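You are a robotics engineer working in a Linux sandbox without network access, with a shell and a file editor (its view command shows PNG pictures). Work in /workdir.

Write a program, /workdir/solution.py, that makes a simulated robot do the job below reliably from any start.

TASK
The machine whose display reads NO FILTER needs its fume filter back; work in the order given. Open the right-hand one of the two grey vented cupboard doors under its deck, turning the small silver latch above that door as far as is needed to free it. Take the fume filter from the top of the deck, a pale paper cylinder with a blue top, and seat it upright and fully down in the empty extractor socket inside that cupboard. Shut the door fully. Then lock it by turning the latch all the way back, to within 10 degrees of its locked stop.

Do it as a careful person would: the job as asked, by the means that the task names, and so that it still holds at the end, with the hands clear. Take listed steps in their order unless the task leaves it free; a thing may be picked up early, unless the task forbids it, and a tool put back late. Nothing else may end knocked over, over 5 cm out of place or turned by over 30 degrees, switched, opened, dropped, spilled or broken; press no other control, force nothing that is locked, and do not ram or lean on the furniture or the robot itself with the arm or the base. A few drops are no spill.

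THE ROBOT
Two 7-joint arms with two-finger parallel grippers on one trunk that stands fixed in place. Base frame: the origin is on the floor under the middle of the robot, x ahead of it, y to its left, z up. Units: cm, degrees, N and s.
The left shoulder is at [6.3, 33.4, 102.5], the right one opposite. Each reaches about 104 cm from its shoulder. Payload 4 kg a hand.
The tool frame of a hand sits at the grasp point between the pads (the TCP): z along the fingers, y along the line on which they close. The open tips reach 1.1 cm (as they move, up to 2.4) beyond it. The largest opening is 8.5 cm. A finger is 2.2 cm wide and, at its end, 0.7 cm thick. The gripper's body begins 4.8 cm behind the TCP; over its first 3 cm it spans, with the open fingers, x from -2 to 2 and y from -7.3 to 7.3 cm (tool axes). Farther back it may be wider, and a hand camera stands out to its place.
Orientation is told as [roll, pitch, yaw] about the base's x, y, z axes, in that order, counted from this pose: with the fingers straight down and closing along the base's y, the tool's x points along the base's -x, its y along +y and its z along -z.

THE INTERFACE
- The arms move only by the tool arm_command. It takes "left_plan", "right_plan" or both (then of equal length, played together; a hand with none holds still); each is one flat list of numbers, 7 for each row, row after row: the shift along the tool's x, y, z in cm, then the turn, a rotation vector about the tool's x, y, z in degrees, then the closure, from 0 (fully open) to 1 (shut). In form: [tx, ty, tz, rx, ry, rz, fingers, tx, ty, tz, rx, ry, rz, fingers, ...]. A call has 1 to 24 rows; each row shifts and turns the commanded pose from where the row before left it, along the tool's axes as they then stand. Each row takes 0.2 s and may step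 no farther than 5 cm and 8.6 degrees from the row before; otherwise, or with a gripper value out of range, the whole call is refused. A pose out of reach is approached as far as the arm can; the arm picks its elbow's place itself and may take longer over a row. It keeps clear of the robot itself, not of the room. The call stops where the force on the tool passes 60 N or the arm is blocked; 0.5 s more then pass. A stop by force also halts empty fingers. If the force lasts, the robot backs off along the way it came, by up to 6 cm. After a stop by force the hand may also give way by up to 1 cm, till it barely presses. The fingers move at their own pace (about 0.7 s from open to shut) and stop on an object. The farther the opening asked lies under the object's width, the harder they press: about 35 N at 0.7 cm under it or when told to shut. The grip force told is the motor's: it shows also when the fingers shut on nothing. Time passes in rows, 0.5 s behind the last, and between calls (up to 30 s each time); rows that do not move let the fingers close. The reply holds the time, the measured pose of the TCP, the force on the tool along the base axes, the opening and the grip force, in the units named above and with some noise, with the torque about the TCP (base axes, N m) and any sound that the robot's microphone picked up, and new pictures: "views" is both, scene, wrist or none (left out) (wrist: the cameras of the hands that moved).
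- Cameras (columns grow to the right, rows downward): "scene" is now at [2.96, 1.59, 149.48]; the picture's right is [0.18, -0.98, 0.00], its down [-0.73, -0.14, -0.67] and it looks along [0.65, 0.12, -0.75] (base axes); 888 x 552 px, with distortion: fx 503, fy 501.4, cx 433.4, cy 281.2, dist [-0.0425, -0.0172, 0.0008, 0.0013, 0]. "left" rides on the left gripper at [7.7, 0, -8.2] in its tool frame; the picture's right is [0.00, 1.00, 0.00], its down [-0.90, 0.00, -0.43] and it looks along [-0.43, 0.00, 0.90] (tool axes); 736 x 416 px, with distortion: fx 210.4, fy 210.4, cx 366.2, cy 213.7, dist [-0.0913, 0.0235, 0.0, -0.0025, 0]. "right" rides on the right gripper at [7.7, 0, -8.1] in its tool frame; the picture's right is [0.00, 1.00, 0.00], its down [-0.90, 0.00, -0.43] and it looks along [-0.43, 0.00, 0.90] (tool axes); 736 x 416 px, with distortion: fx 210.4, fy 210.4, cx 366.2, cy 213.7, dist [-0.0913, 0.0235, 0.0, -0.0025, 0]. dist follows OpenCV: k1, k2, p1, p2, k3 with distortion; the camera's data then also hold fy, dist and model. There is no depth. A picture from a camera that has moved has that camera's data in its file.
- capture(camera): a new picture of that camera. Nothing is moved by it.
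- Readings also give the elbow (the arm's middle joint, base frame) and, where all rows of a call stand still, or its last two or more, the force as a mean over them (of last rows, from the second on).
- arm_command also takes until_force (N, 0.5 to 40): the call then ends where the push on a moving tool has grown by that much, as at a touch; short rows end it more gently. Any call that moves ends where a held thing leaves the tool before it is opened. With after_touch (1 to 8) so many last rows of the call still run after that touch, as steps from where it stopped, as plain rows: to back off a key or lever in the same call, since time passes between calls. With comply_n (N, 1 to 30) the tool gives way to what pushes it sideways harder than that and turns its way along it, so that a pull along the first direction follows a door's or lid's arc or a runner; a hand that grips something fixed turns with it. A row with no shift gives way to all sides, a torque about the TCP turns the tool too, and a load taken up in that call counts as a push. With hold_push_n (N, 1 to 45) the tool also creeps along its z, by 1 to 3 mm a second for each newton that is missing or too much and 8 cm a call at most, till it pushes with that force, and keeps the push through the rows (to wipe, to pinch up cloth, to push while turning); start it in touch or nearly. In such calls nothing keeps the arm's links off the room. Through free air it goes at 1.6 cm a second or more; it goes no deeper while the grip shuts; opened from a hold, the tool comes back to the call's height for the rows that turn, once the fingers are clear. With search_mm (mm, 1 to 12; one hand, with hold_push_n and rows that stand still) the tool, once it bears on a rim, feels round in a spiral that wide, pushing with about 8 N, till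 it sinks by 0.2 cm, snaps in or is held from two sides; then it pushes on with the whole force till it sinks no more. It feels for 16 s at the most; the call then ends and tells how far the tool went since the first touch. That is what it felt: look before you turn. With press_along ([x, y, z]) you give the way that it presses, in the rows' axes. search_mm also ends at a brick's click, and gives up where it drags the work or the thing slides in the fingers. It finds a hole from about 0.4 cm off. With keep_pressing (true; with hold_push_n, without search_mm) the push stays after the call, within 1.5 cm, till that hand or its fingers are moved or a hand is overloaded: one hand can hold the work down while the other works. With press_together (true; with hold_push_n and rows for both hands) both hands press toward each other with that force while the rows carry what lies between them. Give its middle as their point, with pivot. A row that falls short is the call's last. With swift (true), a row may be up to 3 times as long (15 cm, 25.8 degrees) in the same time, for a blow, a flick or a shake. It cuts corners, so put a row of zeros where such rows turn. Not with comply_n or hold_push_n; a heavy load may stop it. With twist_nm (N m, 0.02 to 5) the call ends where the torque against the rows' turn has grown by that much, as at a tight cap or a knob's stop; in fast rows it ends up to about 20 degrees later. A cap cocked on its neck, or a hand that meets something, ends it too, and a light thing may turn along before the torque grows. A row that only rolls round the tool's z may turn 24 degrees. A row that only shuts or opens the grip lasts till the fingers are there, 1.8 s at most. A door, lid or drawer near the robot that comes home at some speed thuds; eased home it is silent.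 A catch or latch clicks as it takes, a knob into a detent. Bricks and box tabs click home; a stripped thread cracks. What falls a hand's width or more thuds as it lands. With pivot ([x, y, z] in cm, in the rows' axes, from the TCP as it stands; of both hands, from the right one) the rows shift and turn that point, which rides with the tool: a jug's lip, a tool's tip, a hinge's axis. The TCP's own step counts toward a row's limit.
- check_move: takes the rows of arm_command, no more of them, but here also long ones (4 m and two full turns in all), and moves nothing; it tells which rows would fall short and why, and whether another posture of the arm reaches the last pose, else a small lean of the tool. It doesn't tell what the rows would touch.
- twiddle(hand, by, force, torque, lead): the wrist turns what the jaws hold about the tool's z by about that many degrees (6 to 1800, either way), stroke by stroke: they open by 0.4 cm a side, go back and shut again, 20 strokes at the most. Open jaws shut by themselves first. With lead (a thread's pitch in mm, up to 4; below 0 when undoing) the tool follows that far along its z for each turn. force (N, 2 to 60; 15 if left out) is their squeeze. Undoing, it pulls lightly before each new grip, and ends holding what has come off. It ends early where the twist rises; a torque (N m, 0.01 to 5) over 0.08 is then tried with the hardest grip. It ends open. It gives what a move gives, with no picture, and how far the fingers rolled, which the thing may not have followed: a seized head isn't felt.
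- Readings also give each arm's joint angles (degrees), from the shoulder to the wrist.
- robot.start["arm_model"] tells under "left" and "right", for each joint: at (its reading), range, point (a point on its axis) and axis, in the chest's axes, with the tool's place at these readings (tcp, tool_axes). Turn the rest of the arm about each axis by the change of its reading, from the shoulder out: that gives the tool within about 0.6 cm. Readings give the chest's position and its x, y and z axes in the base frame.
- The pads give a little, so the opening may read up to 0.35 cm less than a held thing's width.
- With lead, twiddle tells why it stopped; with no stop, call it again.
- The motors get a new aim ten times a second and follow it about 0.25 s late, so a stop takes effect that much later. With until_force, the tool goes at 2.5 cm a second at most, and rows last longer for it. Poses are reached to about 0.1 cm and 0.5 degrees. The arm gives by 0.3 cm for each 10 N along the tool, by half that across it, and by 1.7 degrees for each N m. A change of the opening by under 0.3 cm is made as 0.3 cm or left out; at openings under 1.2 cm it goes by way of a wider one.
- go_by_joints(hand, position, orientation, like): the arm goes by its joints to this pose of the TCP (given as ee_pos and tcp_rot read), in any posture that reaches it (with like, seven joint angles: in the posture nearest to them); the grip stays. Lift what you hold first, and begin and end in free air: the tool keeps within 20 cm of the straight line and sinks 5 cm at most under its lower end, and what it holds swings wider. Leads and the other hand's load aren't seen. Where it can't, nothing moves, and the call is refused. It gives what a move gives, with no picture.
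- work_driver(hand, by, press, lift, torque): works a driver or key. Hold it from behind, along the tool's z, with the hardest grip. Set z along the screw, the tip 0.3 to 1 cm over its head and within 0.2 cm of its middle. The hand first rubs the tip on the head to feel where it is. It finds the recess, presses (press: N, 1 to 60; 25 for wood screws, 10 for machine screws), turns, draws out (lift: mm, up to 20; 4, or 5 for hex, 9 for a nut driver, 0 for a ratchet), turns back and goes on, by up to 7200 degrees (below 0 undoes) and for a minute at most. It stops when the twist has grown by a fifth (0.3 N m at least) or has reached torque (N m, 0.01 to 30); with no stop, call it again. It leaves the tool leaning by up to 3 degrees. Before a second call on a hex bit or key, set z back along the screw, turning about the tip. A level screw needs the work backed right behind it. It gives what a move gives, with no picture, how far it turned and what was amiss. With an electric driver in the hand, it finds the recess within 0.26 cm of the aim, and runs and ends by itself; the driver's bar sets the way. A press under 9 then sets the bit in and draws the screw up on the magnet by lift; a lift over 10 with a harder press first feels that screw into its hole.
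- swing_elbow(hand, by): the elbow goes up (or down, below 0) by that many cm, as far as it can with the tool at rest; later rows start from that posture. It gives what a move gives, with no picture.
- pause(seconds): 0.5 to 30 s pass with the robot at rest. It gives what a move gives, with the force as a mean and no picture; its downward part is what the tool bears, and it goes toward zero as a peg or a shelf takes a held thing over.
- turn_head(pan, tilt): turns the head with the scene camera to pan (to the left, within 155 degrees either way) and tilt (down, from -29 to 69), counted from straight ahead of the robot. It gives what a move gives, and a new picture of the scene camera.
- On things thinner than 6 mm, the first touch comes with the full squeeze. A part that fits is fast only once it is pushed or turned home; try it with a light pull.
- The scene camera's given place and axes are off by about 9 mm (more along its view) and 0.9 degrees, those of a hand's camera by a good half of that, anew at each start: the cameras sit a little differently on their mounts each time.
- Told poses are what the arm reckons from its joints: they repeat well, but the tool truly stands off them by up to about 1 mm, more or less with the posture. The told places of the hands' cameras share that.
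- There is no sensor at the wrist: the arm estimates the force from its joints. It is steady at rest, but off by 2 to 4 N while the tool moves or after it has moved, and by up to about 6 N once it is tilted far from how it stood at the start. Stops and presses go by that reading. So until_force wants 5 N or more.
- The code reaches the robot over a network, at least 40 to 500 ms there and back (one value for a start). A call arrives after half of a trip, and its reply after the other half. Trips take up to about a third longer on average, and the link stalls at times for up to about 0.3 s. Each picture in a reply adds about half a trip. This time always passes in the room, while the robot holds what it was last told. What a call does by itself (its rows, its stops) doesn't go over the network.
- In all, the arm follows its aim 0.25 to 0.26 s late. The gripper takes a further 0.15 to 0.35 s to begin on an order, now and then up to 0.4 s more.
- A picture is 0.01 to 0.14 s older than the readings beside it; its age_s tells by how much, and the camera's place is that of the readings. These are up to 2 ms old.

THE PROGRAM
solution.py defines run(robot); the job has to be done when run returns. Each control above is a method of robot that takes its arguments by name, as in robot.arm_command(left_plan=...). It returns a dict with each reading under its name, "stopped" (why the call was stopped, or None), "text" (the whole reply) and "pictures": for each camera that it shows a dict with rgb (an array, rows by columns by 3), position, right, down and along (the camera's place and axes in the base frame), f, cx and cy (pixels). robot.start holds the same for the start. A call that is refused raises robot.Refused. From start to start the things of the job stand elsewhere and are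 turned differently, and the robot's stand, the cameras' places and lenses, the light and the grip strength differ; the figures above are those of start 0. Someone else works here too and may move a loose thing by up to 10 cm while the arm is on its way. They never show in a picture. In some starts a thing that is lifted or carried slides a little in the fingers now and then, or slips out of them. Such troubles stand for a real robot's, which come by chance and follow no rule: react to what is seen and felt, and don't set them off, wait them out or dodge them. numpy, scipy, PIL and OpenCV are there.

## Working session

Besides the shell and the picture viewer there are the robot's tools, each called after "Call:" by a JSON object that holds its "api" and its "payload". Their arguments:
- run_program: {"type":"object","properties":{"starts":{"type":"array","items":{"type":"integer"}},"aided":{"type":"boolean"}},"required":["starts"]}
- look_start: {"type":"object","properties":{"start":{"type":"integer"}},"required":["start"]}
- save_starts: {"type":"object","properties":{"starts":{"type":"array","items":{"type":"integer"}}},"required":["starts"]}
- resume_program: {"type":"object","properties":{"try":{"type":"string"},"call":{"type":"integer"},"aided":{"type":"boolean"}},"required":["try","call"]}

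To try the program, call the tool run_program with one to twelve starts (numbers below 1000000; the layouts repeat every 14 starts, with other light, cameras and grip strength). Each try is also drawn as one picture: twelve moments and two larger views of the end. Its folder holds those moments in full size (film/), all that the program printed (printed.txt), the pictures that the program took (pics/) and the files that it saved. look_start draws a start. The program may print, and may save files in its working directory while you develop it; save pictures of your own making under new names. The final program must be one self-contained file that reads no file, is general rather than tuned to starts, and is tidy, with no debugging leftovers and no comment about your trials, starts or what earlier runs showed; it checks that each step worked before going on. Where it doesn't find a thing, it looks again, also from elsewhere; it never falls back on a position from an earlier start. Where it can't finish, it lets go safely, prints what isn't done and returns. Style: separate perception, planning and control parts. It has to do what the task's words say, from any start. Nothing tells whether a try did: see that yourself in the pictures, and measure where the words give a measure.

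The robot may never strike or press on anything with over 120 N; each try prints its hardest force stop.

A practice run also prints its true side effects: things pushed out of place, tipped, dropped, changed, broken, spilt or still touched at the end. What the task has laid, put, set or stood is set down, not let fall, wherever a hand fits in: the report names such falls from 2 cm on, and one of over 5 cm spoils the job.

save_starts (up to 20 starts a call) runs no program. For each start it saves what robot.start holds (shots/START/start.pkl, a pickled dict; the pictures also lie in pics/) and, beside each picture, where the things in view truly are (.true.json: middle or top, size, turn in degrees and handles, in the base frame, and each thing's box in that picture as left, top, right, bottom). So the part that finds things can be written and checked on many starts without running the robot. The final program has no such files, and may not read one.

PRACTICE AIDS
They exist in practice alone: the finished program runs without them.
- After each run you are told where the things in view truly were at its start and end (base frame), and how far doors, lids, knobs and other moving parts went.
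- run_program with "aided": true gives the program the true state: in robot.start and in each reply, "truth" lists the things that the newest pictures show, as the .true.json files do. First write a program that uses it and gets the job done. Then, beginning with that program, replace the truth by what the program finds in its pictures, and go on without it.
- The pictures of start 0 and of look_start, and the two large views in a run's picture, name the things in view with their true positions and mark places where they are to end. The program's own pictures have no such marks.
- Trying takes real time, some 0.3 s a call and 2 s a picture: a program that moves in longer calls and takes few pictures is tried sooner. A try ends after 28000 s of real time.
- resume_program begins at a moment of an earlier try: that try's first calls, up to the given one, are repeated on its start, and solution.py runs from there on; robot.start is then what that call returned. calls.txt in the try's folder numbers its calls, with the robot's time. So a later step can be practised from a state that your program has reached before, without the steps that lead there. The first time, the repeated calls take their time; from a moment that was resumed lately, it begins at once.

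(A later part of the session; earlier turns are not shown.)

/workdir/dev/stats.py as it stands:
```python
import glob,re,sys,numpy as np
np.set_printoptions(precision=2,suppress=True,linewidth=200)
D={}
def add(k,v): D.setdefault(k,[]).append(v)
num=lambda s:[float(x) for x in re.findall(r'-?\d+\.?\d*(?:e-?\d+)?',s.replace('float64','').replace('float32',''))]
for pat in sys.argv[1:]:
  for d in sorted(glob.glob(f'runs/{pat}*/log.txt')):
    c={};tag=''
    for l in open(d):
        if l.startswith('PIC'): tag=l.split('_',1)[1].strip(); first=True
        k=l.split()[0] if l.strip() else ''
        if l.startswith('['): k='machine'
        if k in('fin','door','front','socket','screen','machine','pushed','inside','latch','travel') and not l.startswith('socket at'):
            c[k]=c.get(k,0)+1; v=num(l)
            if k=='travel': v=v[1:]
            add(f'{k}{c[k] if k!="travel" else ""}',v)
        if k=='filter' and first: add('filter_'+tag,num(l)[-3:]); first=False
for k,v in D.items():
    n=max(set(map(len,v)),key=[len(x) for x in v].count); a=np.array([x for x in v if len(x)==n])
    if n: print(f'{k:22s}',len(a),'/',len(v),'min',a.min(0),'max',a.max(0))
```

Call:
{"api": "run_program", "payload": {"starts": [35,36,37,38,39,40,41,42,43,44,45,46]}}

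```text
start 35: the program ran to its end; ended at 279 s after 116 calls; force stops 0; side effects: none; picture: runs/016_start35/film.png
truly, at the start (base frame, cm): first filter cupboard door middle [66.9, 7.2, 43.7], turned to 0.0 degrees (shut 0.0, open 95.0); fume filter middle [71.1, 10.5, 93.0], turned -81.0 degrees; first filter cupboard latch middle [69.6, 7.2, 79.4], turned to 25.0 degrees (shut 0.0, open 90.0); first supply cupboard latch middle [45.5, 31.4, 79.1], turned to 0.0 degrees (shut 0.0, open 90.0); ceramic blank middle [64.8, -35.8, 90.5], turned -45.0 degrees; ceramic blank middle [65.3, -36.2, 90.4], turned -45.0 degrees; ceramic blank middle [65.7, -36.6, 90.4], turned -45.0 degrees; ceramic blank middle [66.1, -37.0, 90.4], turned -45.0 degrees; ceramic blank middle [66.5, -37.5, 90.5], turned -45.0 degrees; ceramic blank middle [67.0, -37.9, 90.5], turned -45.0 degrees; ceramic blank middle [67.4, -38.4, 90.5], turned -45.0 degrees; ceramic blank middle [67.9, -38.8, 90.4], turned -45.0 degrees; ceramic blank middle [68.2, -39.2, 90.5], turned -45.0 degrees; ceramic blank middle [68.7, -39.6, 90.4], turned -45.0 degrees; ceramic blank middle [69.2, -40.1, 90.5], turned -45.0 degrees; ceramic blank middle [69.6, -40.5, 90.4], turned -45.0 degrees
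truly, at the end (base frame, cm): first filter cupboard door middle [66.9, 7.2, 43.7], turned to -0.0 degrees (shut 0.0, open 95.0); fume filter middle [77.0, 14.8, 58.5], turned -80.0 degrees; first filter cupboard latch middle [70.6, 6.3, 79.1], turned to -0.0 degrees (shut 0.0, open 90.0); ceramic blank middle [64.8, -35.8, 90.5], turned -45.0 degrees; ceramic blank middle [65.3, -36.2, 90.4], turned -45.0 degrees; ceramic blank middle [65.7, -36.6, 90.4], turned -45.0 degrees; ceramic blank middle [66.1, -37.0, 90.4], turned -45.0 degrees; ceramic blank middle [66.5, -37.5, 90.5], turned -45.0 degrees; ceramic blank middle [67.0, -37.9, 90.5], turned -45.0 degrees; ceramic blank middle [67.4, -38.4, 90.5], turned -45.0 degrees; ceramic blank middle [67.9, -38.8, 90.4], turned -45.0 degrees; ceramic blank middle [68.2, -39.2, 90.5], turned -45.0 degrees; ceramic blank middle [68.7, -39.6, 90.4], turned -45.0 degrees; ceramic blank middle [69.2, -40.1, 90.5], turned -45.0 degrees; ceramic blank middle [69.6, -40.5, 90.4], turned -45.0 degrees; first supply cupboard latch middle [45.5, 31.4, 79.1], turned to 0.0 degrees (shut 0.0, open 90.0)
truly, parts that move: first filter cupboard door turns from 0 (shut) to 95 (open) degrees: 0 at the start, 0 to 90.5 on the way, -0 at the end; first filter cupboard latch turns from 0 (shut) to 90 (open) degrees: 25 at the start, -0 to 86.7 on the way, -0 at the end; first supply cupboard latch turns from 0 (shut) to 90 (open) degrees: 0 at the start, 0 to 0 on the way, 0 at the end; first cover switch turns from 0 (shut) to 60 (open) degrees: 0 at the start, 0 to 0 on the way, 0 at the end; first pattern switch turns from 0 (shut) to 60 (open) degrees: 0 at the start, 0 to 0 on the way, 0 at the end; first supply cupboard door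 turns from 0 (shut) to 95 (open) degrees: 0 at the start, 0 to 0 on the way, 0 at the end; first chuck fixture slides from 0 (shut) to 323 (open) mm: 0 at the start, 0 to 0 on the way, 0 at the end; first pit shutter slides from 200 (shut) to 0 (open) mm: 0 at the start, 0 to 0 on the way, 0 at the end

start 36: the program ran to its end; ended at 267 s after 115 calls; force stops 0; side effects: none; picture: runs/016_start36/film.png
truly, at the start (base frame, cm): first filter cupboard door middle [73.9, 7.2, 43.7], turned to 0.0 degrees (shut 0.0, open 95.0); fume filter middle [87.3, 21.6, 93.0], turned -33.0 degrees; first filter cupboard latch middle [76.7, 7.3, 79.4], turned to 25.0 degrees (shut 0.0, open 90.0); first supply cupboard latch middle [52.6, 31.4, 79.1], turned to 0.0 degrees (shut 0.0, open 90.0); ceramic blank middle [71.9, -35.7, 90.5], turned -45.0 degrees; ceramic blank middle [72.3, -36.1, 90.4], turned -45.0 degrees; ceramic blank middle [72.8, -36.6, 90.4], turned -45.0 degrees; ceramic blank middle [73.2, -37.0, 90.4], turned -45.0 degrees; ceramic blank middle [73.6, -37.5, 90.5], turned -45.0 degrees; ceramic blank middle [74.1, -37.9, 90.5], turned -45.0 degrees; ceramic blank middle [74.5, -38.3, 90.5], turned -45.0 degrees
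truly, at the end (base frame, cm): first filter cupboard door middle [73.9, 7.2, 43.7], turned to -0.0 degrees (shut 0.0, open 95.0); fume filter middle [84.2, 15.0, 58.5], turned -31.0 degrees; first filter cupboard latch middle [77.7, 6.3, 79.1], turned to -0.0 degrees (shut 0.0, open 90.0); ceramic blank middle [71.9, -35.7, 90.5], turned -45.0 degrees; ceramic blank middle [72.3, -36.1, 90.4], turned -45.0 degrees; ceramic blank middle [72.8, -36.6, 90.4], turned -45.0 degrees; ceramic blank middle [73.2, -37.0, 90.4], turned -45.0 degrees; ceramic blank middle [73.6, -37.5, 90.5], turned -45.0 degrees; ceramic blank middle [74.1, -37.9, 90.5], turned -45.0 degrees; ceramic blank middle [74.5, -38.3, 90.5], turned -45.0 degrees; ceramic blank middle [75.0, -38.7, 90.4], turned -45.0 degrees; ceramic blank middle [75.3, -39.2, 90.5], turned -45.0 degrees; ceramic blank middle [75.8, -39.6, 90.4], turned -45.0 degrees; ceramic blank middle [76.3, -40.0, 90.5], turned -45.0 degrees; ceramic blank middle [76.6, -40.5, 90.4], turned -45.0 degrees; first supply cupboard latch middle [52.6, 31.4, 79.1], turned to 0.0 degrees (shut 0.0, open 90.0)
truly, parts that move: first filter cupboard door turns from 0 (shut) to 95 (open) degrees: 0 at the start, 0 to 90.7 on the way, -0 at the end; first filter cupboard latch turns from 0 (shut) to 90 (open) degrees: 25 at the start, -0 to 87.2 on the way, -0 at the end; first supply cupboard latch turns from 0 (shut) to 90 (open) degrees: 0 at the start, 0 to 0 on the way, 0 at the end; first supply cupboard door turns from 0 (shut) to 95 (open) degrees: 0 at the start, 0 to 0 on the way, 0 at the end; first chuck fixture slides from 0 (shut) to 323 (open) mm: 0 at the start, 0 to 0 on the way, 0 at the end; first pit shutter slides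 from 200 (shut) to 0 (open) mm: 0 at the start, 0 to 0 on the way, 0 at the end; first hood door turns from 0 (shut) to 110 (open) degrees: 0 at the start, 0 to 0 on the way, 0 at the end; air dump button slides from 0 (shut) to 4 (open) mm: -0 at the start, -0 to -0 on the way, -0 at the end

start 37: the program ran to its end; ended at 278 s after 116 calls; force stops 0; side effects: none; picture: runs/016_start37/film.png
truly, at the start (base frame, cm): first filter cupboard door middle [66.9, 0.1, 43.7], turned to 0.0 degrees (shut 0.0, open 95.0); fume filter middle [83.9, 5.6, 93.0], turned 15.0 degrees; first filter cupboard latch middle [69.6, 0.2, 79.4], turned to 25.0 degrees (shut 0.0, open 90.0); first supply cupboard latch middle [45.5, 24.3, 79.1], turned to 0.0 degrees (shut 0.0, open 90.0)
truly, at the end (base frame, cm): first filter cupboard door middle [66.9, 0.1, 43.7], turned to -0.0 degrees (shut 0.0, open 95.0); fume filter middle [77.0, 7.8, 58.5], turned 25.0 degrees; first filter cupboard latch middle [70.6, -0.8, 79.1], turned to -0.0 degrees (shut 0.0, open 90.0); ceramic blank middle [64.8, -42.8, 90.5], turned -45.0 degrees; ceramic blank middle [65.3, -43.2, 90.4], turned -45.0 degrees; ceramic blank middle [65.7, -43.7, 90.4], turned -45.0 degrees; ceramic blank middle [66.1, -44.1, 90.4], turned -45.0 degrees; ceramic blank middle [66.5, -44.6, 90.5], turned -45.0 degrees; ceramic blank middle [67.0, -45.0, 90.5], turned -45.0 degrees; ceramic blank middle [67.4, -45.4, 90.5], turned -45.0 degrees; ceramic blank middle [67.9, -45.8, 90.4], turned -45.0 degrees; ceramic blank middle [68.2, -46.3, 90.5], turned -45.0 degrees; ceramic blank middle [68.7, -46.7, 90.4], turned -45.0 degrees; ceramic blank middle [69.2, -47.1, 90.5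], turned -45.0 degrees; ceramic blank middle [69.6, -47.6, 90.4], turned -45.0 degrees; ceramic blank middle [70.1, -48.0, 90.5], turned -45.0 degrees
truly, parts that move: first filter cupboard door turns from 0 (shut) to 95 (open) degrees: 0 at the start, 0 to 90.7 on the way, -0 at the end; first filter cupboard latch turns from 0 (shut) to 90 (open) degrees: 25 at the start, -0 to 87 on the way, -0 at the end; first supply cupboard latch turns from 0 (shut) to 90 (open) degrees: 0 at the start, 0 to 0 on the way, 0 at the end; first vacuum switch turns from 0 (shut) to 60 (open) degrees: 0 at the start, 0 to 0 on the way, 0 at the end; first cover switch turns from 0 (shut) to 60 (open) degrees: 0 at the start, 0 to 0 on the way, 0 at the end; first pattern switch turns from 0 (shut) to 60 (open) degrees: 0 at the start, 0 to 0 on the way, 0 at the end; first stop button slides from 0 (shut) to 5 (open) mm: 0 at the start, 0 to 0 on the way, 0 at the end; first reset button slides from 0 (shut) to 4 (open) mm: -0 at the start, -0 to -0 on the way, -0 at the end

start 38: the program ran to its end; ended at 287 s after 116 calls; force stops 0; side effects: none; picture: runs/016_start38/film.png
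truly, at the start (base frame, cm): first filter cupboard door middle [66.9, 7.2, 43.7], turned to 0.0 degrees (shut 0.0, open 95.0); fume filter middle [79.9, 20.2, 93.0], turned -52.0 degrees; first filter cupboard latch middle [69.6, 7.2, 79.4], turned to 25.0 degrees (shut 0.0, open 90.0); first supply cupboard latch middle [45.5, 31.4, 79.1], turned to 0.0 degrees (shut 0.0, open 90.0)
truly, at the end (base frame, cm): first filter cupboard door middle [66.9, 7.2, 43.7], turned to -0.0 degrees (shut 0.0, open 95.0); fume filter middle [77.1, 15.1, 58.5], turned -50.0 degrees; first filter cupboard latch middle [70.6, 6.3, 79.1], turned to -0.0 degrees (shut 0.0, open 90.0); ceramic blank middle [64.8, -35.8, 90.5], turned -45.0 degrees; ceramic blank middle [65.3, -36.2, 90.4], turned -45.0 degrees; ceramic blank middle [65.7, -36.6, 90.4], turned -45.0 degrees; ceramic blank middle [66.1, -37.0, 90.4], turned -45.0 degrees; ceramic blank middle [66.5, -37.5, 90.5], turned -45.0 degrees; ceramic blank middle [67.0, -37.9, 90.5], turned -45.0 degrees; ceramic blank middle [67.4, -38.4, 90.5], turned -45.0 degrees; ceramic blank middle [67.9, -38.8, 90.4], turned -45.0 degrees; ceramic blank middle [68.2, -39.2, 90.5], turned -45.0 degrees; ceramic blank middle [68.7, -39.6, 90.4], turned -45.0 degrees; ceramic blank middle [69.2, -40.1, 90.5], turned -45.0 degrees; ceramic blank middle [69.6, -40.5, 90.4], turned -45.0 degrees; first supply cupboard latch middle [45.5, 31.4, 79.1], turned to 0.0 degrees (shut 0.0, open 90.0)
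truly, parts that move: first filter cupboard door turns from 0 (shut) to 95 (open) degrees: 0 at the start, 0 to 91.6 on the way, -0 at the end; first filter cupboard latch turns from 0 (shut) to 90 (open) degrees: 25 at the start, -0 to 87 on the way, -0 at the end; first supply cupboard latch turns from 0 (shut) to 90 (open) degrees: 0 at the start, 0 to 0 on the way, 0 at the end; first cover switch turns from 0 (shut) to 60 (open) degrees: 0 at the start, 0 to 0 on the way, 0 at the end; first vacuum switch turns from 0 (shut) to 60 (open) degrees: 0 at the start, 0 to 0 on the way, 0 at the end; first pattern switch turns from 0 (shut) to 60 (open) degrees: 0 at the start, 0 to 0 on the way, 0 at the end; first supply cupboard door turns from 0 (shut) to 95 (open) degrees: 0 at the start, 0 to 0 on the way, 0 at the end; first chuck fixture slides from 0 (shut) to 323 (open) mm: 0 at the start, 0 to 0 on the way, 0 at the end

start 39: the program ran to its end; ended at 259 s after 116 calls; force stops 0; side effects: none; picture: runs/016_start39/film.png
truly, at the start (base frame, cm): first filter cupboard door middle [66.9, 0.2, 43.7], turned to 0.0 degrees (shut 0.0, open 95.0); fume filter middle [61.7, 32.6, 93.0], turned 11.0 degrees; first filter cupboard latch middle [69.6, 0.2, 79.4], turned to 25.0 degrees (shut 0.0, open 90.0); first supply cupboard latch middle [45.5, 24.3, 79.1], turned to 0.0 degrees (shut 0.0, open 90.0); ceramic blank middle [64.8, -42.8, 90.5], turned -45.0 degrees; ceramic blank middle [65.3, -43.2, 90.4], turned -45.0 degrees; ceramic blank middle [65.7, -43.6, 90.4], turned -45.0 degrees; ceramic blank middle [66.1, -44.1, 90.4], turned -45.0 degrees; ceramic blank middle [66.5, -44.6, 90.5], turned -45.0 degrees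; ceramic blank middle [67.0, -45.0, 90.5], turned -45.0 degrees; ceramic blank middle [67.4, -45.4, 90.5], turned -45.0 degrees; ceramic blank middle [67.9, -45.8, 90.4], turned -45.0 degrees; ceramic blank middle [68.3, -46.3, 90.5], turned -45.0 degrees
truly, at the end (base frame, cm): first filter cupboard door middle [66.9, 0.2, 43.7], turned to -0.0 degrees (shut 0.0, open 95.0); fume filter middle [77.1, 7.9, 58.5], turned -1.0 degrees; first filter cupboard latch middle [70.6, -0.8, 79.1], turned to -0.0 degrees (shut 0.0, open 90.0); ceramic blank middle [64.8, -42.8, 90.5], turned -45.0 degrees; ceramic blank middle [65.3, -43.2, 90.4], turned -45.0 degrees; ceramic blank middle [65.7, -43.6, 90.4], turned -45.0 degrees; ceramic blank middle [66.1, -44.1, 90.4], turned -45.0 degrees; ceramic blank middle [66.5, -44.6, 90.5], turned -45.0 degrees; ceramic blank middle [67.0, -45.0, 90.5], turned -45.0 degrees; ceramic blank middle [67.4, -45.4, 90.5], turned -45.0 degrees; ceramic blank middle [67.9, -45.8, 90.4], turned -45.0 degrees; ceramic blank middle [68.3, -46.3, 90.5], turned -45.0 degrees; ceramic blank middle [68.8, -46.7, 90.4], turned -45.0 degrees; ceramic blank middle [69.2, -47.1, 90.5], turned -45.0 degrees; ceramic blank middle [69.6, -47.6, 90.4], turned -45.0 degrees; first supply cupboard latch middle [45.5, 24.3, 79.1], turned to 0.0 degrees (shut 0.0, open 90.0)
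truly, parts that move: first filter cupboard door turns from 0 (shut) to 95 (open) degrees: 0 at the start, 0 to 91.7 on the way, -0 at the end; first filter cupboard latch turns from 0 (shut) to 90 (open) degrees: 25 at the start, -0 to 87 on the way, -0 at the end; first supply cupboard latch turns from 0 (shut) to 90 (open) degrees: 0 at the start, 0 to 0 on the way, 0 at the end; first vacuum switch turns from 0 (shut) to 60 (open) degrees: 0 at the start, 0 to 0 on the way, 0 at the end; first cover switch turns from 0 (shut) to 60 (open) degrees: 0 at the start, 0 to 0 on the way, 0 at the end; first pattern switch turns from 0 (shut) to 60 (open) degrees: 0 at the start, 0 to 0 on the way, 0 at the end; air dump button slides from 0 (shut) to 4 (open) mm: -0 at the start, -0 to -0 on the way, -0 at the end; first supply cupboard door turns from 0 (shut) to 95 (open) degrees: 0 at the start, 0 to 0 on the way, 0 at the end

start 40: the program ran to its end; ended at 270 s after 119 calls; force stops 0; side effects: none; picture: runs/016_start40/film.png
truly, at the start (base frame, cm): first filter cupboard door middle [66.9, 0.1, 43.7], turned to 0.0 degrees (shut 0.0, open 95.0); fume filter middle [57.1, 34.2, 93.0], turned -50.0 degrees; first filter cupboard latch middle [69.6, 0.2, 79.4], turned to 25.0 degrees (shut 0.0, open 90.0); first supply cupboard latch middle [45.5, 24.3, 79.1], turned to 0.0 degrees (shut 0.0, open 90.0)
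truly, at the end (base frame, cm): first filter cupboard door middle [66.9, 0.1, 43.7], turned to -0.0 degrees (shut 0.0, open 95.0); fume filter middle [77.1, 7.8, 58.5], turned -65.0 degrees; first filter cupboard latch middle [70.6, -0.8, 79.1], turned to -0.0 degrees (shut 0.0, open 90.0); ceramic blank middle [64.8, -42.8, 90.5], turned -45.0 degrees; ceramic blank middle [65.3, -43.2, 90.4], turned -45.0 degrees; ceramic blank middle [65.7, -43.7, 90.4], turned -45.0 degrees; ceramic blank middle [66.1, -44.1, 90.4], turned -45.0 degrees; ceramic blank middle [66.5, -44.6, 90.5], turned -45.0 degrees; ceramic blank middle [67.0, -45.0, 90.5], turned -45.0 degrees; ceramic blank middle [67.4, -45.4, 90.5], turned -45.0 degrees; ceramic blank middle [67.9, -45.8, 90.4], turned -45.0 degrees; ceramic blank middle [68.2, -46.3, 90.5], turned -45.0 degrees; ceramic blank middle [68.7, -46.7, 90.4], turned -45.0 degrees; ceramic blank middle [69.2, -47.1, 90.5], turned -45.0 degrees; ceramic blank middle [69.6, -47.6, 90.4], turned -45.0 degrees; first supply cupboard latch middle [45.5, 24.3, 79.1], turned to 0.0 degrees (shut 0.0, open 90.0)
truly, parts that move: first filter cupboard door turns from 0 (shut) to 95 (open) degrees: 0 at the start, 0 to 91 on the way, -0 at the end; first filter cupboard latch turns from 0 (shut) to 90 (open) degrees: 25 at the start, -0 to 87 on the way, -0 at the end; first supply cupboard latch turns from 0 (shut) to 90 (open) degrees: 0 at the start, 0 to 0 on the way, 0 at the end; first vacuum switch turns from 0 (shut) to 60 (open) degrees: 0 at the start, 0 to 0 on the way, 0 at the end; first cover switch turns from 0 (shut) to 60 (open) degrees: 0 at the start, 0 to 0 on the way, 0 at the end; first pattern switch turns from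 0 (shut) to 60 (open) degrees: 0 at the start, 0 to 0 on the way, 0 at the end; first stop button slides from 0 (shut) to 5 (open) mm: 0 at the start, 0 to 0 on the way, 0 at the end; first reset button slides from 0 (shut) to 4 (open) mm: -0 at the start, -0 to -0 on the way, -0 at the end

start 41: the program ran to its end; ended at 297 s after 116 calls; force stops 0; side effects: none; picture: runs/016_start41/film.png
truly, at the start (base frame, cm): first filter cupboard door middle [66.9, 0.2, 43.7], turned to 0.0 degrees (shut 0.0, open 95.0); fume filter middle [72.7, 18.7, 93.0], turned -145.0 degrees; first filter cupboard latch middle [69.6, 0.2, 79.4], turned to 25.0 degrees (shut 0.0, open 90.0); first supply cupboard latch middle [45.5, 24.3, 79.1], turned to 0.0 degrees (shut 0.0, open 90.0); ceramic blank middle [64.8, -42.8, 90.5], turned -45.0 degrees; ceramic blank middle [65.3, -43.2, 90.4], turned -45.0 degrees; ceramic blank middle [65.7, -43.6, 90.4], turned -45.0 degrees; ceramic blank middle [66.1, -44.1, 90.4], turned -45.0 degrees; ceramic blank middle [66.5, -44.6, 90.5], turned -45.0 degrees; ceramic blank middle [67.0, -45.0, 90.5], turned -45.0 degrees; ceramic blank middle [67.4, -45.4, 90.5], turned -45.0 degrees; ceramic blank middle [67.9, -45.8, 90.4], turned -45.0 degrees; ceramic blank middle [68.3, -46.3, 90.5], turned -45.0 degrees; ceramic blank middle [68.8, -46.7, 90.4], turned -45.0 degrees; ceramic blank middle [69.2, -47.1, 90.5], turned -45.0 degrees; ceramic blank middle [69.6, -47.6, 90.4], turned -45.0 degrees
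truly, at the end (base frame, cm): first filter cupboard door middle [66.9, 0.2, 43.7], turned to -0.0 degrees (shut 0.0, open 95.0); fume filter middle [77.0, 7.9, 58.5], turned -145.0 degrees; first filter cupboard latch middle [70.6, -0.8, 79.1], turned to -0.0 degrees (shut 0.0, open 90.0); ceramic blank middle [64.8, -42.8, 90.5], turned -45.0 degrees; ceramic blank middle [65.3, -43.2, 90.4], turned -45.0 degrees; ceramic blank middle [65.7, -43.6, 90.4], turned -45.0 degrees; ceramic blank middle [66.1, -44.1, 90.4], turned -45.0 degrees; ceramic blank middle [66.5, -44.6, 90.5], turned -45.0 degrees; ceramic blank middle [67.0, -45.0, 90.5], turned -45.0 degrees; ceramic blank middle [67.4, -45.4, 90.5], turned -45.0 degrees; ceramic blank middle [67.9, -45.8, 90.4], turned -45.0 degrees; ceramic blank middle [68.3, -46.3, 90.5], turned -45.0 degrees; ceramic blank middle [68.8, -46.7, 90.4], turned -45.0 degrees; ceramic blank middle [69.2, -47.1, 90.5], turned -45.0 degrees; first supply cupboard latch middle [45.5, 24.3, 79.1], turned to 0.0 degrees (shut 0.0, open 90.0); ceramic blank middle [69.6, -47.6, 90.4], turned -45.0 degrees
truly, parts that move: first filter cupboard door turns from 0 (shut) to 95 (open) degrees: 0 at the start, 0 to 92.4 on the way, -0 at the end; first filter cupboard latch turns from 0 (shut) to 90 (open) degrees: 25 at the start, -0 to 87.2 on the way, -0 at the end; first supply cupboard latch turns from 0 (shut) to 90 (open) degrees: 0 at the start, 0 to 0 on the way, 0 at the end; first vacuum switch turns from 0 (shut) to 60 (open) degrees: 0 at the start, 0 to 0 on the way, 0 at the end; first cover switch turns from 0 (shut) to 60 (open) degrees: 0 at the start, 0 to 0 on the way, 0 at the end; first pattern switch turns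 from 0 (shut) to 60 (open) degrees: 0 at the start, 0 to 0 on the way, 0 at the end; first stop button slides from 0 (shut) to 5 (open) mm: 0 at the start, 0 to 0 on the way, 0 at the end; first reset button slides from 0 (shut) to 4 (open) mm: -0 at the start, -0 to -0 on the way, -0 at the end

start 42: the program ran to its end; ended at 270 s after 117 calls; force stops 0; side effects: none; picture: runs/016_start42/film.png
truly, at the start (base frame, cm): first filter cupboard door middle [66.9, 0.1, 43.7], turned to 0.0 degrees (shut 0.0, open 95.0); fume filter middle [80.8, -9.7, 93.0], turned 141.0 degrees; first filter cupboard latch middle [69.6, 0.2, 79.4], turned to 25.0 degrees (shut 0.0, open 90.0); first supply cupboard latch middle [45.5, 24.3, 79.1], turned to 0.0 degrees (shut 0.0, open 90.0); ceramic blank middle [64.8, -42.8, 90.5], turned -45.0 degrees; ceramic blank middle [65.3, -43.2, 90.4], turned -45.0 degrees; ceramic blank middle [65.7, -43.7, 90.4], turned -45.0 degrees; ceramic blank middle [66.1, -44.1, 90.4], turned -45.0 degrees; ceramic blank middle [66.5, -44.6, 90.5], turned -45.0 degrees; ceramic blank middle [67.0, -45.0, 90.5], turned -45.0 degrees; ceramic blank middle [67.4, -45.4, 90.5], turned -45.0 degrees
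truly, at the end (base frame, cm): first filter cupboard door middle [66.9, 0.1, 43.7], turned to -0.0 degrees (shut 0.0, open 95.0); fume filter middle [76.9, 7.7, 58.5], turned 162.0 degrees; first filter cupboard latch middle [70.6, -0.8, 79.1], turned to -0.0 degrees (shut 0.0, open 90.0); ceramic blank middle [64.8, -42.8, 90.5], turned -45.0 degrees; ceramic blank middle [65.3, -43.2, 90.4], turned -45.0 degrees; ceramic blank middle [65.7, -43.7, 90.4], turned -45.0 degrees; ceramic blank middle [66.1, -44.1, 90.4], turned -45.0 degrees; ceramic blank middle [66.5, -44.6, 90.5], turned -45.0 degrees; ceramic blank middle [67.0, -45.0, 90.5], turned -45.0 degrees; ceramic blank middle [67.4, -45.4, 90.5], turned -45.0 degrees; ceramic blank middle [67.9, -45.8, 90.4], turned -45.0 degrees; ceramic blank middle [68.2, -46.3, 90.5], turned -45.0 degrees; ceramic blank middle [68.7, -46.7, 90.4], turned -45.0 degrees; ceramic blank middle [69.2, -47.1, 90.5], turned -45.0 degrees; ceramic blank middle [69.6, -47.6, 90.4], turned -45.0 degrees; first supply cupboard latch middle [45.5, 24.3, 79.1], turned to 0.0 degrees (shut 0.0, open 90.0)
truly, parts that move: first filter cupboard door turns from 0 (shut) to 95 (open) degrees: 0 at the start, 0 to 91.4 on the way, -0 at the end; first filter cupboard latch turns from 0 (shut) to 90 (open) degrees: 25 at the start, -0 to 88.3 on the way, -0 at the end; first supply cupboard latch turns from 0 (shut) to 90 (open) degrees: 0 at the start, 0 to 0 on the way, 0 at the end; first cover switch turns from 0 (shut) to 60 (open) degrees: 0 at the start, 0 to 0 on the way, 0 at the end; first vacuum switch turns from 0 (shut) to 60 (open) degrees: 0 at the start, 0 to 0 on the way, 0 at the end; first pattern switch turns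 from 0 (shut) to 60 (open) degrees: 0 at the start, 0 to 0 on the way, 0 at the end; first stop button slides from 0 (shut) to 5 (open) mm: 0 at the start, 0 to 0 on the way, 0 at the end; first reset button slides from 0 (shut) to 4 (open) mm: -0 at the start, -0 to -0 on the way, -0 at the end

start 43: the program ran to its end; ended at 269 s after 116 calls; force stops 0; side effects: none; picture: runs/016_start43/film.png
truly, at the start (base frame, cm): first filter cupboard door middle [74.0, 0.1, 43.7], turned to 0.0 degrees (shut 0.0, open 95.0); fume filter middle [85.7, 21.2, 93.0], turned -173.0 degrees; first filter cupboard latch middle [76.7, 0.2, 79.4], turned to 25.0 degrees (shut 0.0, open 90.0); first supply cupboard latch middle [52.6, 24.3, 79.1], turned to 0.0 degrees (shut 0.0, open 90.0)
truly, at the end (base frame, cm): first filter cupboard door middle [74.0, 0.1, 43.7], turned to -0.0 degrees (shut 0.0, open 95.0); fume filter middle [84.2, 7.9, 58.5], turned -173.0 degrees; first filter cupboard latch middle [77.7, -0.8, 79.1], turned to -0.0 degrees (shut 0.0, open 90.0); ceramic blank middle [71.9, -42.8, 90.5], turned -45.0 degrees; ceramic blank middle [72.3, -43.2, 90.4], turned -45.0 degrees; ceramic blank middle [72.8, -43.7, 90.4], turned -45.0 degrees; ceramic blank middle [73.2, -44.1, 90.4], turned -45.0 degrees; ceramic blank middle [73.6, -44.6, 90.5], turned -45.0 degrees; ceramic blank middle [74.1, -45.0, 90.5], turned -45.0 degrees; ceramic blank middle [74.5, -45.4, 90.5], turned -45.0 degrees; ceramic blank middle [74.9, -45.8, 90.4], turned -45.0 degrees; ceramic blank middle [75.3, -46.3, 90.5], turned -45.0 degrees; ceramic blank middle [75.8, -46.7, 90.4], turned -45.0 degrees; ceramic blank middle [76.2,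 -47.1, 90.5], turned -45.0 degrees; ceramic blank middle [76.6, -47.6, 90.4], turned -45.0 degrees; first supply cupboard latch middle [52.6, 24.3, 79.1], turned to 0.0 degrees (shut 0.0, open 90.0)
truly, parts that move: first filter cupboard door turns from 0 (shut) to 95 (open) degrees: 0 at the start, 0 to 91.9 on the way, -0 at the end; first filter cupboard latch turns from 0 (shut) to 90 (open) degrees: 25 at the start, -0 to 87.9 on the way, -0 at the end; first supply cupboard latch turns from 0 (shut) to 90 (open) degrees: 0 at the start, 0 to 0 on the way, 0 at the end; first vacuum switch turns from 0 (shut) to 60 (open) degrees: 0 at the start, 0 to 0 on the way, 0 at the end; first pattern switch turns from 0 (shut) to 60 (open) degrees: 0 at the start, 0 to 0 on the way, 0 at the end; first cover switch turns from 0 (shut) to 60 (open) degrees: 0 at the start, 0 to 0 on the way, 0 at the end; first supply cupboard door turns from 0 (shut) to 95 (open) degrees: 0 at the start, 0 to 0 on the way, 0 at the end; first chuck fixture slides from 0 (shut) to 323 (open) mm: 0 at the start, 0 to 0 on the way, 0 at the end

start 44: the program ran to its end; ended at 292 s after 116 calls; force stops 0; side effects: none; picture: runs/016_start44/film.png
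truly, at the start (base frame, cm): first filter cupboard door middle [66.9, 7.2, 43.7], turned to 0.0 degrees (shut 0.0, open 95.0); fume filter middle [58.1, 37.5, 93.0], turned -46.0 degrees; first filter cupboard latch middle [69.6, 7.3, 79.4], turned to 25.0 degrees (shut 0.0, open 90.0); first supply cupboard latch middle [45.5, 31.4, 79.1], turned to 0.0 degrees (shut 0.0, open 90.0)
truly, at the end (base frame, cm): first filter cupboard door middle [66.9, 7.2, 43.7], turned to -0.0 degrees (shut 0.0, open 95.0); fume filter middle [77.0, 14.9, 58.5], turned -66.0 degrees; first filter cupboard latch middle [70.6, 6.3, 79.1], turned to -0.0 degrees (shut 0.0, open 90.0); ceramic blank middle [64.8, -35.7, 90.5], turned -45.0 degrees; ceramic blank middle [65.3, -36.2, 90.4], turned -45.0 degrees; ceramic blank middle [65.7, -36.6, 90.4], turned -45.0 degrees; ceramic blank middle [66.1, -37.0, 90.4], turned -45.0 degrees; ceramic blank middle [66.5, -37.5, 90.5], turned -45.0 degrees; ceramic blank middle [67.0, -37.9, 90.5], turned -45.0 degrees; ceramic blank middle [67.4, -38.3, 90.5], turned -45.0 degrees; ceramic blank middle [67.9, -38.7, 90.4], turned -45.0 degrees; ceramic blank middle [68.3, -39.2, 90.5], turned -45.0 degrees; ceramic blank middle [68.8, -39.6, 90.4], turned -45.0 degrees; ceramic blank middle [69.2, -40.0, 90.5], turned -45.0 degrees; ceramic blank middle [69.6, -40.5, 90.4], turned -45.0 degrees; first supply cupboard latch middle [45.5, 31.4, 79.1], turned to 0.0 degrees (shut 0.0, open 90.0)
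truly, parts that move: first filter cupboard door turns from 0 (shut) to 95 (open) degrees: 0 at the start, 0 to 91.2 on the way, -0 at the end; first filter cupboard latch turns from 0 (shut) to 90 (open) degrees: 25 at the start, -0 to 86.7 on the way, -0 at the end; first supply cupboard latch turns from 0 (shut) to 90 (open) degrees: 0 at the start, 0 to 0 on the way, 0 at the end; first cover switch turns from 0 (shut) to 60 (open) degrees: 0 at the start, 0 to 0 on the way, 0 at the end; first vacuum switch turns from 0 (shut) to 60 (open) degrees: 0 at the start, 0 to 0 on the way, 0 at the end; first stop button slides from 0 (shut) to 5 (open) mm: 0 at the start, 0 to 0 on the way, 0 at the end; first pattern switch turns from 0 (shut) to 60 (open) degrees: 0 at the start, 0 to 0 on the way, 0 at the end; first supply cupboard door turns from 0 (shut) to 95 (open) degrees: 0 at the start, 0 to 0 on the way, 0 at the end

start 45: the program ran to its end; ended at 260 s after 115 calls; force stops 0; side effects: none; picture: runs/016_start45/film.png
truly, at the start (base frame, cm): first filter cupboard door middle [70.4, 3.7, 43.7], turned to 0.0 degrees (shut 0.0, open 95.0); fume filter middle [73.4, 15.8, 93.0], turned -104.0 degrees; first filter cupboard latch middle [73.1, 3.7, 79.4], turned to 25.0 degrees (shut 0.0, open 90.0); first supply cupboard latch middle [49.0, 27.8, 79.1], turned to 0.0 degrees (shut 0.0, open 90.0); ceramic blank middle [68.4, -39.3, 90.5], turned -45.0 degrees; ceramic blank middle [68.8, -39.7, 90.4], turned -45.0 degrees; ceramic blank middle [69.3, -40.1, 90.4], turned -45.0 degrees; ceramic blank middle [69.7, -40.6, 90.4], turned -45.0 degrees; ceramic blank middle [70.1, -41.0, 90.5], turned -45.0 degrees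; ceramic blank middle [70.5, -41.4, 90.5], turned -45.0 degrees; ceramic blank middle [70.9, -41.9, 90.5], turned -45.0 degrees; ceramic blank middle [71.4, -42.3, 90.4], turned -45.0 degrees; ceramic blank middle [71.8, -42.8, 90.5], turned -45.0 degrees; ceramic blank middle [72.3, -43.2, 90.4], turned -45.0 degrees; ceramic blank middle [72.7, -43.6, 90.5], turned -45.0 degrees
truly, at the end (base frame, cm): first filter cupboard door middle [70.4, 3.7, 43.7], turned to -0.0 degrees (shut 0.0, open 95.0); fume filter middle [80.6, 11.3, 58.5], turned -102.0 degrees; first filter cupboard latch middle [74.1, 2.7, 79.1], turned to -0.0 degrees (shut 0.0, open 90.0); ceramic blank middle [68.4, -39.3, 90.5], turned -45.0 degrees; ceramic blank middle [68.8, -39.7, 90.4], turned -45.0 degrees; ceramic blank middle [69.3, -40.1, 90.4], turned -45.0 degrees; ceramic blank middle [69.7, -40.6, 90.4], turned -45.0 degrees; ceramic blank middle [70.1, -41.0, 90.5], turned -45.0 degrees; ceramic blank middle [70.5, -41.4, 90.5], turned -45.0 degrees; ceramic blank middle [70.9, -41.9, 90.5], turned -45.0 degrees; ceramic blank middle [71.4, -42.3, 90.4], turned -45.0 degrees; ceramic blank middle [71.8, -42.8, 90.5], turned -45.0 degrees; ceramic blank middle [72.3, -43.2, 90.4], turned -45.0 degrees; ceramic blank middle [72.7, -43.6, 90.5], turned -45.0 degrees; ceramic blank middle [73.1, -44.1, 90.4], turned -45.0 degrees; ceramic blank middle [73.6, -44.4, 90.5], turned -45.0 degrees
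truly, parts that move: first filter cupboard door turns from 0 (shut) to 95 (open) degrees: 0 at the start, 0 to 90.2 on the way, -0 at the end; first filter cupboard latch turns from 0 (shut) to 90 (open) degrees: 25 at the start, -0 to 88.2 on the way, -0 at the end; first supply cupboard latch turns from 0 (shut) to 90 (open) degrees: 0 at the start, 0 to 0 on the way, 0 at the end; first vacuum switch turns from 0 (shut) to 60 (open) degrees: 0 at the start, 0 to 0 on the way, 0 at the end; first cover switch turns from 0 (shut) to 60 (open) degrees: 0 at the start, 0 to 0 on the way, 0 at the end; first pattern switch turns from 0 (shut) to 60 (open) degrees: 0 at the start, 0 to 0 on the way, 0 at the end; first supply cupboard door turns from 0 (shut) to 95 (open) degrees: 0 at the start, 0 to 0 on the way, 0 at the end; first chuck fixture slides from 0 (shut) to 323 (open) mm: 0 at the start, 0 to 0 on the way, 0 at the end

start 46: the program ran to its end; ended at 271 s after 115 calls; force stops 0; side effects: none; picture: runs/016_start46/film.png
truly, at the start (base frame, cm): first filter cupboard door middle [66.9, 14.3, 43.7], turned to 0.0 degrees (shut 0.0, open 95.0); fume filter middle [64.2, 21.1, 93.0], turned -16.0 degrees; first filter cupboard latch middle [69.6, 14.3, 79.4], turned to 25.0 degrees (shut 0.0, open 90.0); first supply cupboard latch middle [45.5, 38.4, 79.1], turned to 0.0 degrees (shut 0.0, open 90.0); ceramic blank middle [64.8, -28.7, 90.5], turned -45.0 degrees; ceramic blank middle [65.3, -29.1, 90.4], turned -45.0 degrees; ceramic blank middle [65.7, -29.5, 90.4], turned -45.0 degrees; ceramic blank middle [66.1, -29.9, 90.4], turned -45.0 degrees
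truly, at the end (base frame, cm): first filter cupboard door middle [66.9, 14.3, 43.7], turned to -0.0 degrees (shut 0.0, open 95.0); fume filter middle [77.2, 22.2, 58.5], turned -22.0 degrees; first filter cupboard latch middle [70.6, 13.3, 79.1], turned to -0.0 degrees (shut 0.0, open 90.0); ceramic blank middle [64.8, -28.7, 90.5], turned -45.0 degrees; ceramic blank middle [65.3, -29.1, 90.4], turned -45.0 degrees; ceramic blank middle [65.7, -29.5, 90.4], turned -45.0 degrees; ceramic blank middle [66.1, -29.9, 90.4], turned -45.0 degrees; ceramic blank middle [66.5, -30.4, 90.5], turned -45.0 degrees; ceramic blank middle [67.0, -30.8, 90.5], turned -45.0 degrees; ceramic blank middle [67.4, -31.3, 90.5], turned -45.0 degrees; ceramic blank middle [67.9, -31.7, 90.4], turned -45.0 degrees; ceramic blank middle [68.3, -32.1, 90.5], turned -45.0 degrees; ceramic blank middle [68.7, -32.5, 90.4], turned -45.0 degrees; ceramic blank middle [69.2, -33.0, 90.5], turned -45.0 degrees; ceramic blank middle [69.6, -33.4, 90.4], turned -45.0 degrees; first supply cupboard latch middle [45.5, 38.4, 79.1], turned to 0.0 degrees (shut 0.0, open 90.0)
truly, parts that move: first filter cupboard door turns from 0 (shut) to 95 (open) degrees: 0 at the start, 0 to 90.3 on the way, -0 at the end; first filter cupboard latch turns from 0 (shut) to 90 (open) degrees: 25 at the start, -0 to 87 on the way, -0 at the end; first supply cupboard latch turns from 0 (shut) to 90 (open) degrees: 0 at the start, 0 to 0 on the way, 0 at the end; first supply cupboard door turns from 0 (shut) to 95 (open) degrees: 0 at the start, 0 to 0 on the way, 0 at the end; first chuck fixture slides from 0 (shut) to 323 (open) mm: 0 at the start, 0 to 0 on the way, 0 at the end; first pit shutter slides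 from 200 (shut) to 0 (open) mm: 0 at the start, 0 to 0 on the way, 0 at the end; air dump button slides from 0 (shut) to 4 (open) mm: -0 at the start, -0 to -0 on the way, -0 at the end; laser off button slides from 0 (shut) to 4 (open) mm: -0 at the start, -0 to -0 on the way, -0 at the end
```

```bash
cd /workdir && python3 dev/stats.py 016 2>&1 | cut -c1-160 | head -40; for s in 35 36 37 38 39 40 41 42 43 44 45 46; do echo "== $s $(grep '^grip' runs/016_start$s/log.txt | sed 's/foot.*//; s/grip//' | tr -d '\n' | cut -c1-230)"; done; grep -l "REFUSED" runs/016_*/log.txt; grep -h "thud\|sound" runs/016_*/log.txt | sed 's/.*\[\(.*\)\]$/\1/' | sort | uniq -c | head
```

```text
machine1               12 / 12 min [ -0.6   -6.79 -45.91   0.95   0.97] max [  1.8    3.14 -43.94   1.     1.  ]
screen1                12 / 12 min [8034.   30.    0.  186.   45.] max [9828.   54.   39.  194.   55.]
travel                 108 / 108 min [2.6] max [8.1]
front1                 12 / 12 min [-2.26 -2.41 -1.25  1.    0.84] max [2.17 2.75 1.8  1.   0.99]
front2                 12 / 12 min [-0.06 -0.33 -0.2   0.95  0.87] max [0.05 0.03 0.55 1.   0.99]
fin1                   12 / 12 min [ 0.04  0.   -0.08 19.    0.72] max [ 0.08  0.    0.08 24.    0.9 ]
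latch1                 12 / 12 min [-0.29] max [0.3]
front3                 12 / 12 min [-0.02 -0.38 -0.29  0.97  0.88] max [0.06 0.34 0.3  1.   0.99]
fin2                   12 / 12 min [-0.04  0.   -0.   84.    0.91] max [ 0.04  0.    0.16 90.    1.  ]
door1                  12 / 12 min [34.3 -0.2  0.7] max [35.7   0.3   0.87]
door2                  12 / 12 min [91.   0.1  0.6] max [92.    0.5   0.72]
socket1                12 / 12 min [ 0.09  0.1  -0.13  0.76  0.75] max [ 0.72  0.64 -0.    0.85  0.9 ]
socket2                12 / 12 min [-0.34 -0.32 -0.04  0.92  0.93] max [-0.05 -0.05  0.09  0.98  1.  ]
filter_look_toward     12 / 12 min [0.72 0.81 0.7 ] max [0.8  0.98 0.78]
filter_close_in        24 / 24 min [0.76 0.88 0.68] max [0.85 0.99 0.74]
filter_close_on        12 / 12 min [0.78 0.81 0.71] max [0.84 0.94 0.78]
filter_check_grip      72 / 72 min [0.57 0.68 0.43] max [0.82 0.93 0.77]
filter_look_inside     12 / 12 min [0.69 0.78 0.6 ] max [0.75 0.85 0.63]
screen2                12 / 12 min [7691.   19.    0.  186.   43.] max [9282.   77.   39.  196.   48.]
inside1                12 / 12 min [-0.03  0.28 -0.14  0.44] max [0.37 1.18 0.   1.29]
door3                  12 / 12 min [90.8  -0.    0.57] max [92.1  0.6  0.7]
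door4                  12 / 12 min [28.5  -0.1   0.79] max [29.9  0.5  0.9]
pushed1                12 / 12 min [0.45] max [0.86]
front4                 12 / 12 min [-0.03 -0.4  -0.27  0.97  0.89] max [0.05 0.3  0.15 1.   0.99]
fin3                   12 / 12 min [-0.04  0.   -0.   83.    0.91] max [ 0.04  0.    0.16 88.    1.  ]
latch2                 12 / 12 min [-0.3] max [0.4]
front5                 12 / 12 min [-0.03 -0.39 -0.18  0.97  0.86] max [0.03 0.29 0.2  1.   0.98]
fin4                   12 / 12 min [-0.04  0.   -0.08 -2.    0.49] max [0.08 0.   0.2  3.   0.89]
machine2               1 / 1 min [  0.9   -7.74 -44.27   0.82   1.  ] max [  0.9   -7.74 -44.27   0.82   1.  ]
screen3                1 / 1 min [9331.   43.    0.  193.   50.] max [9331.   43.    0.  193.   50.]
== 35  [-0.03  0.12  6.56] pitch 15.4  [0.01 0.09 6.55] pitch 15.4  [0.01 0.15 6.48] pitch 15.3  [-0.02  0.13  6.49] pitch 15.1  [-0.04  0.12  6.54] pitch 15.1  [-0.03  0.13  6.55] pitch 14.9 
== 36  [ 0.05 -0.06  6.55] pitch 15.3  [ 0.03 -0.07  6.57] pitch 15.1  [0.03 0.   6.52] pitch 15.0  [-0.03  0.08  6.55] pitch 14.5  [-0.04  0.09  6.52] pitch 14.2  [-0.03 -0.01  6.56] pitch 14.2 
== 37  [0.02 0.12 6.54] pitch 14.8  [0.02 0.07 6.56] pitch 14.7  [0.02 0.12 6.51] pitch 14.9  [-0.02  0.15  6.53] pitch 14.7  [0.03 0.12 6.53] pitch 14.5  [0.01 0.14 6.54] pitch 14.5 
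== 38  [ 0.04 -0.05  6.52] pitch 15.3  [ 0.06 -0.04  6.47] pitch 15.2  [0.   0.03 6.5 ] pitch 15.1  [-0.01  0.11  6.49] pitch 14.3  [-0.03  0.09  6.54] pitch 14.1  [-0.03  0.07  6.52] pitch 13.4 
== 39  [-0.03  0.02  6.43] pitch 15.1  [-0.03  0.01  6.43] pitch 15.2  [0.01 0.03 6.45] pitch 15.8  [-0.01  0.08  6.48] pitch 15.5  [-0.04  0.08  6.47] pitch 15.4  [-0.06  0.11  6.49] pitch 15.2 
== 40  [-0.01  0.05  6.43] pitch 15.3  [0.01 0.03 6.46] pitch 15.6  [-0.02  0.02  6.42] pitch 15.6  [-0.01  0.03  6.47] pitch 15.4  [0.01 0.05 6.5 ] pitch 15.2  [-0.06  0.06  6.43] pitch 14.8 
== 41  [0.03 0.07 6.57] pitch 14.9  [0.03 0.05 6.62] pitch 14.9  [-0.03  0.04  6.57] pitch 15.0  [0.   0.1  6.61] pitch 14.7  [-0.03  0.11  6.62] pitch 14.5  [-0.02  0.06  6.64] pitch 14.4 
== 42  [0.   0.1  6.46] pitch 14.8  [0.02 0.11 6.43] pitch 14.9  [-0.    0.09  6.36] pitch 15.1  [-0.01  0.15  6.4 ] pitch 14.8  [-0.06  0.13  6.4 ] pitch 14.7  [-0.02  0.26  6.46] pitch 14.3 
== 43  [0.02 0.02 6.66] pitch 15.3  [-0.03  0.01  6.64] pitch 15.2  [-0.04  0.02  6.63] pitch 15.2  [-0.04  0.06  6.62] pitch 14.7  [-0.02  0.08  6.65] pitch 14.6  [-0.06  0.08  6.64] pitch 14.7 
== 44  [0.01 0.08 6.52] pitch 15.2  [0.04 0.   6.43] pitch 15.3  [0.01 0.15 7.64] pitch 17.0  [0.   0.17 7.65] pitch 16.7  [-0.02  0.17  7.71] pitch 16.5  [-0.01  0.14  7.69] pitch 16.1 
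== 45  [ 0.03 -0.04  6.6 ] pitch 14.8  [-0.   -0.03  6.63] pitch 14.7  [ 0.01 -0.01  6.55] pitch 14.7  [-0.    0.04  6.59] pitch 14.5  [-0.02 -0.02  6.6 ] pitch 14.5  [-0.02 -0.03  6.62] pitch 13.7 
== 46  [0.04 0.11 6.46] pitch 14.7  [-0.04  0.11  6.48] pitch 14.7  [-0.01  0.11  6.46] pitch 14.8  [-0.05  0.1   6.46] pitch 14.6  [0.02 0.1  6.46] pitch 14.6  [0.   0.15 6.47] pitch 13.8 
```

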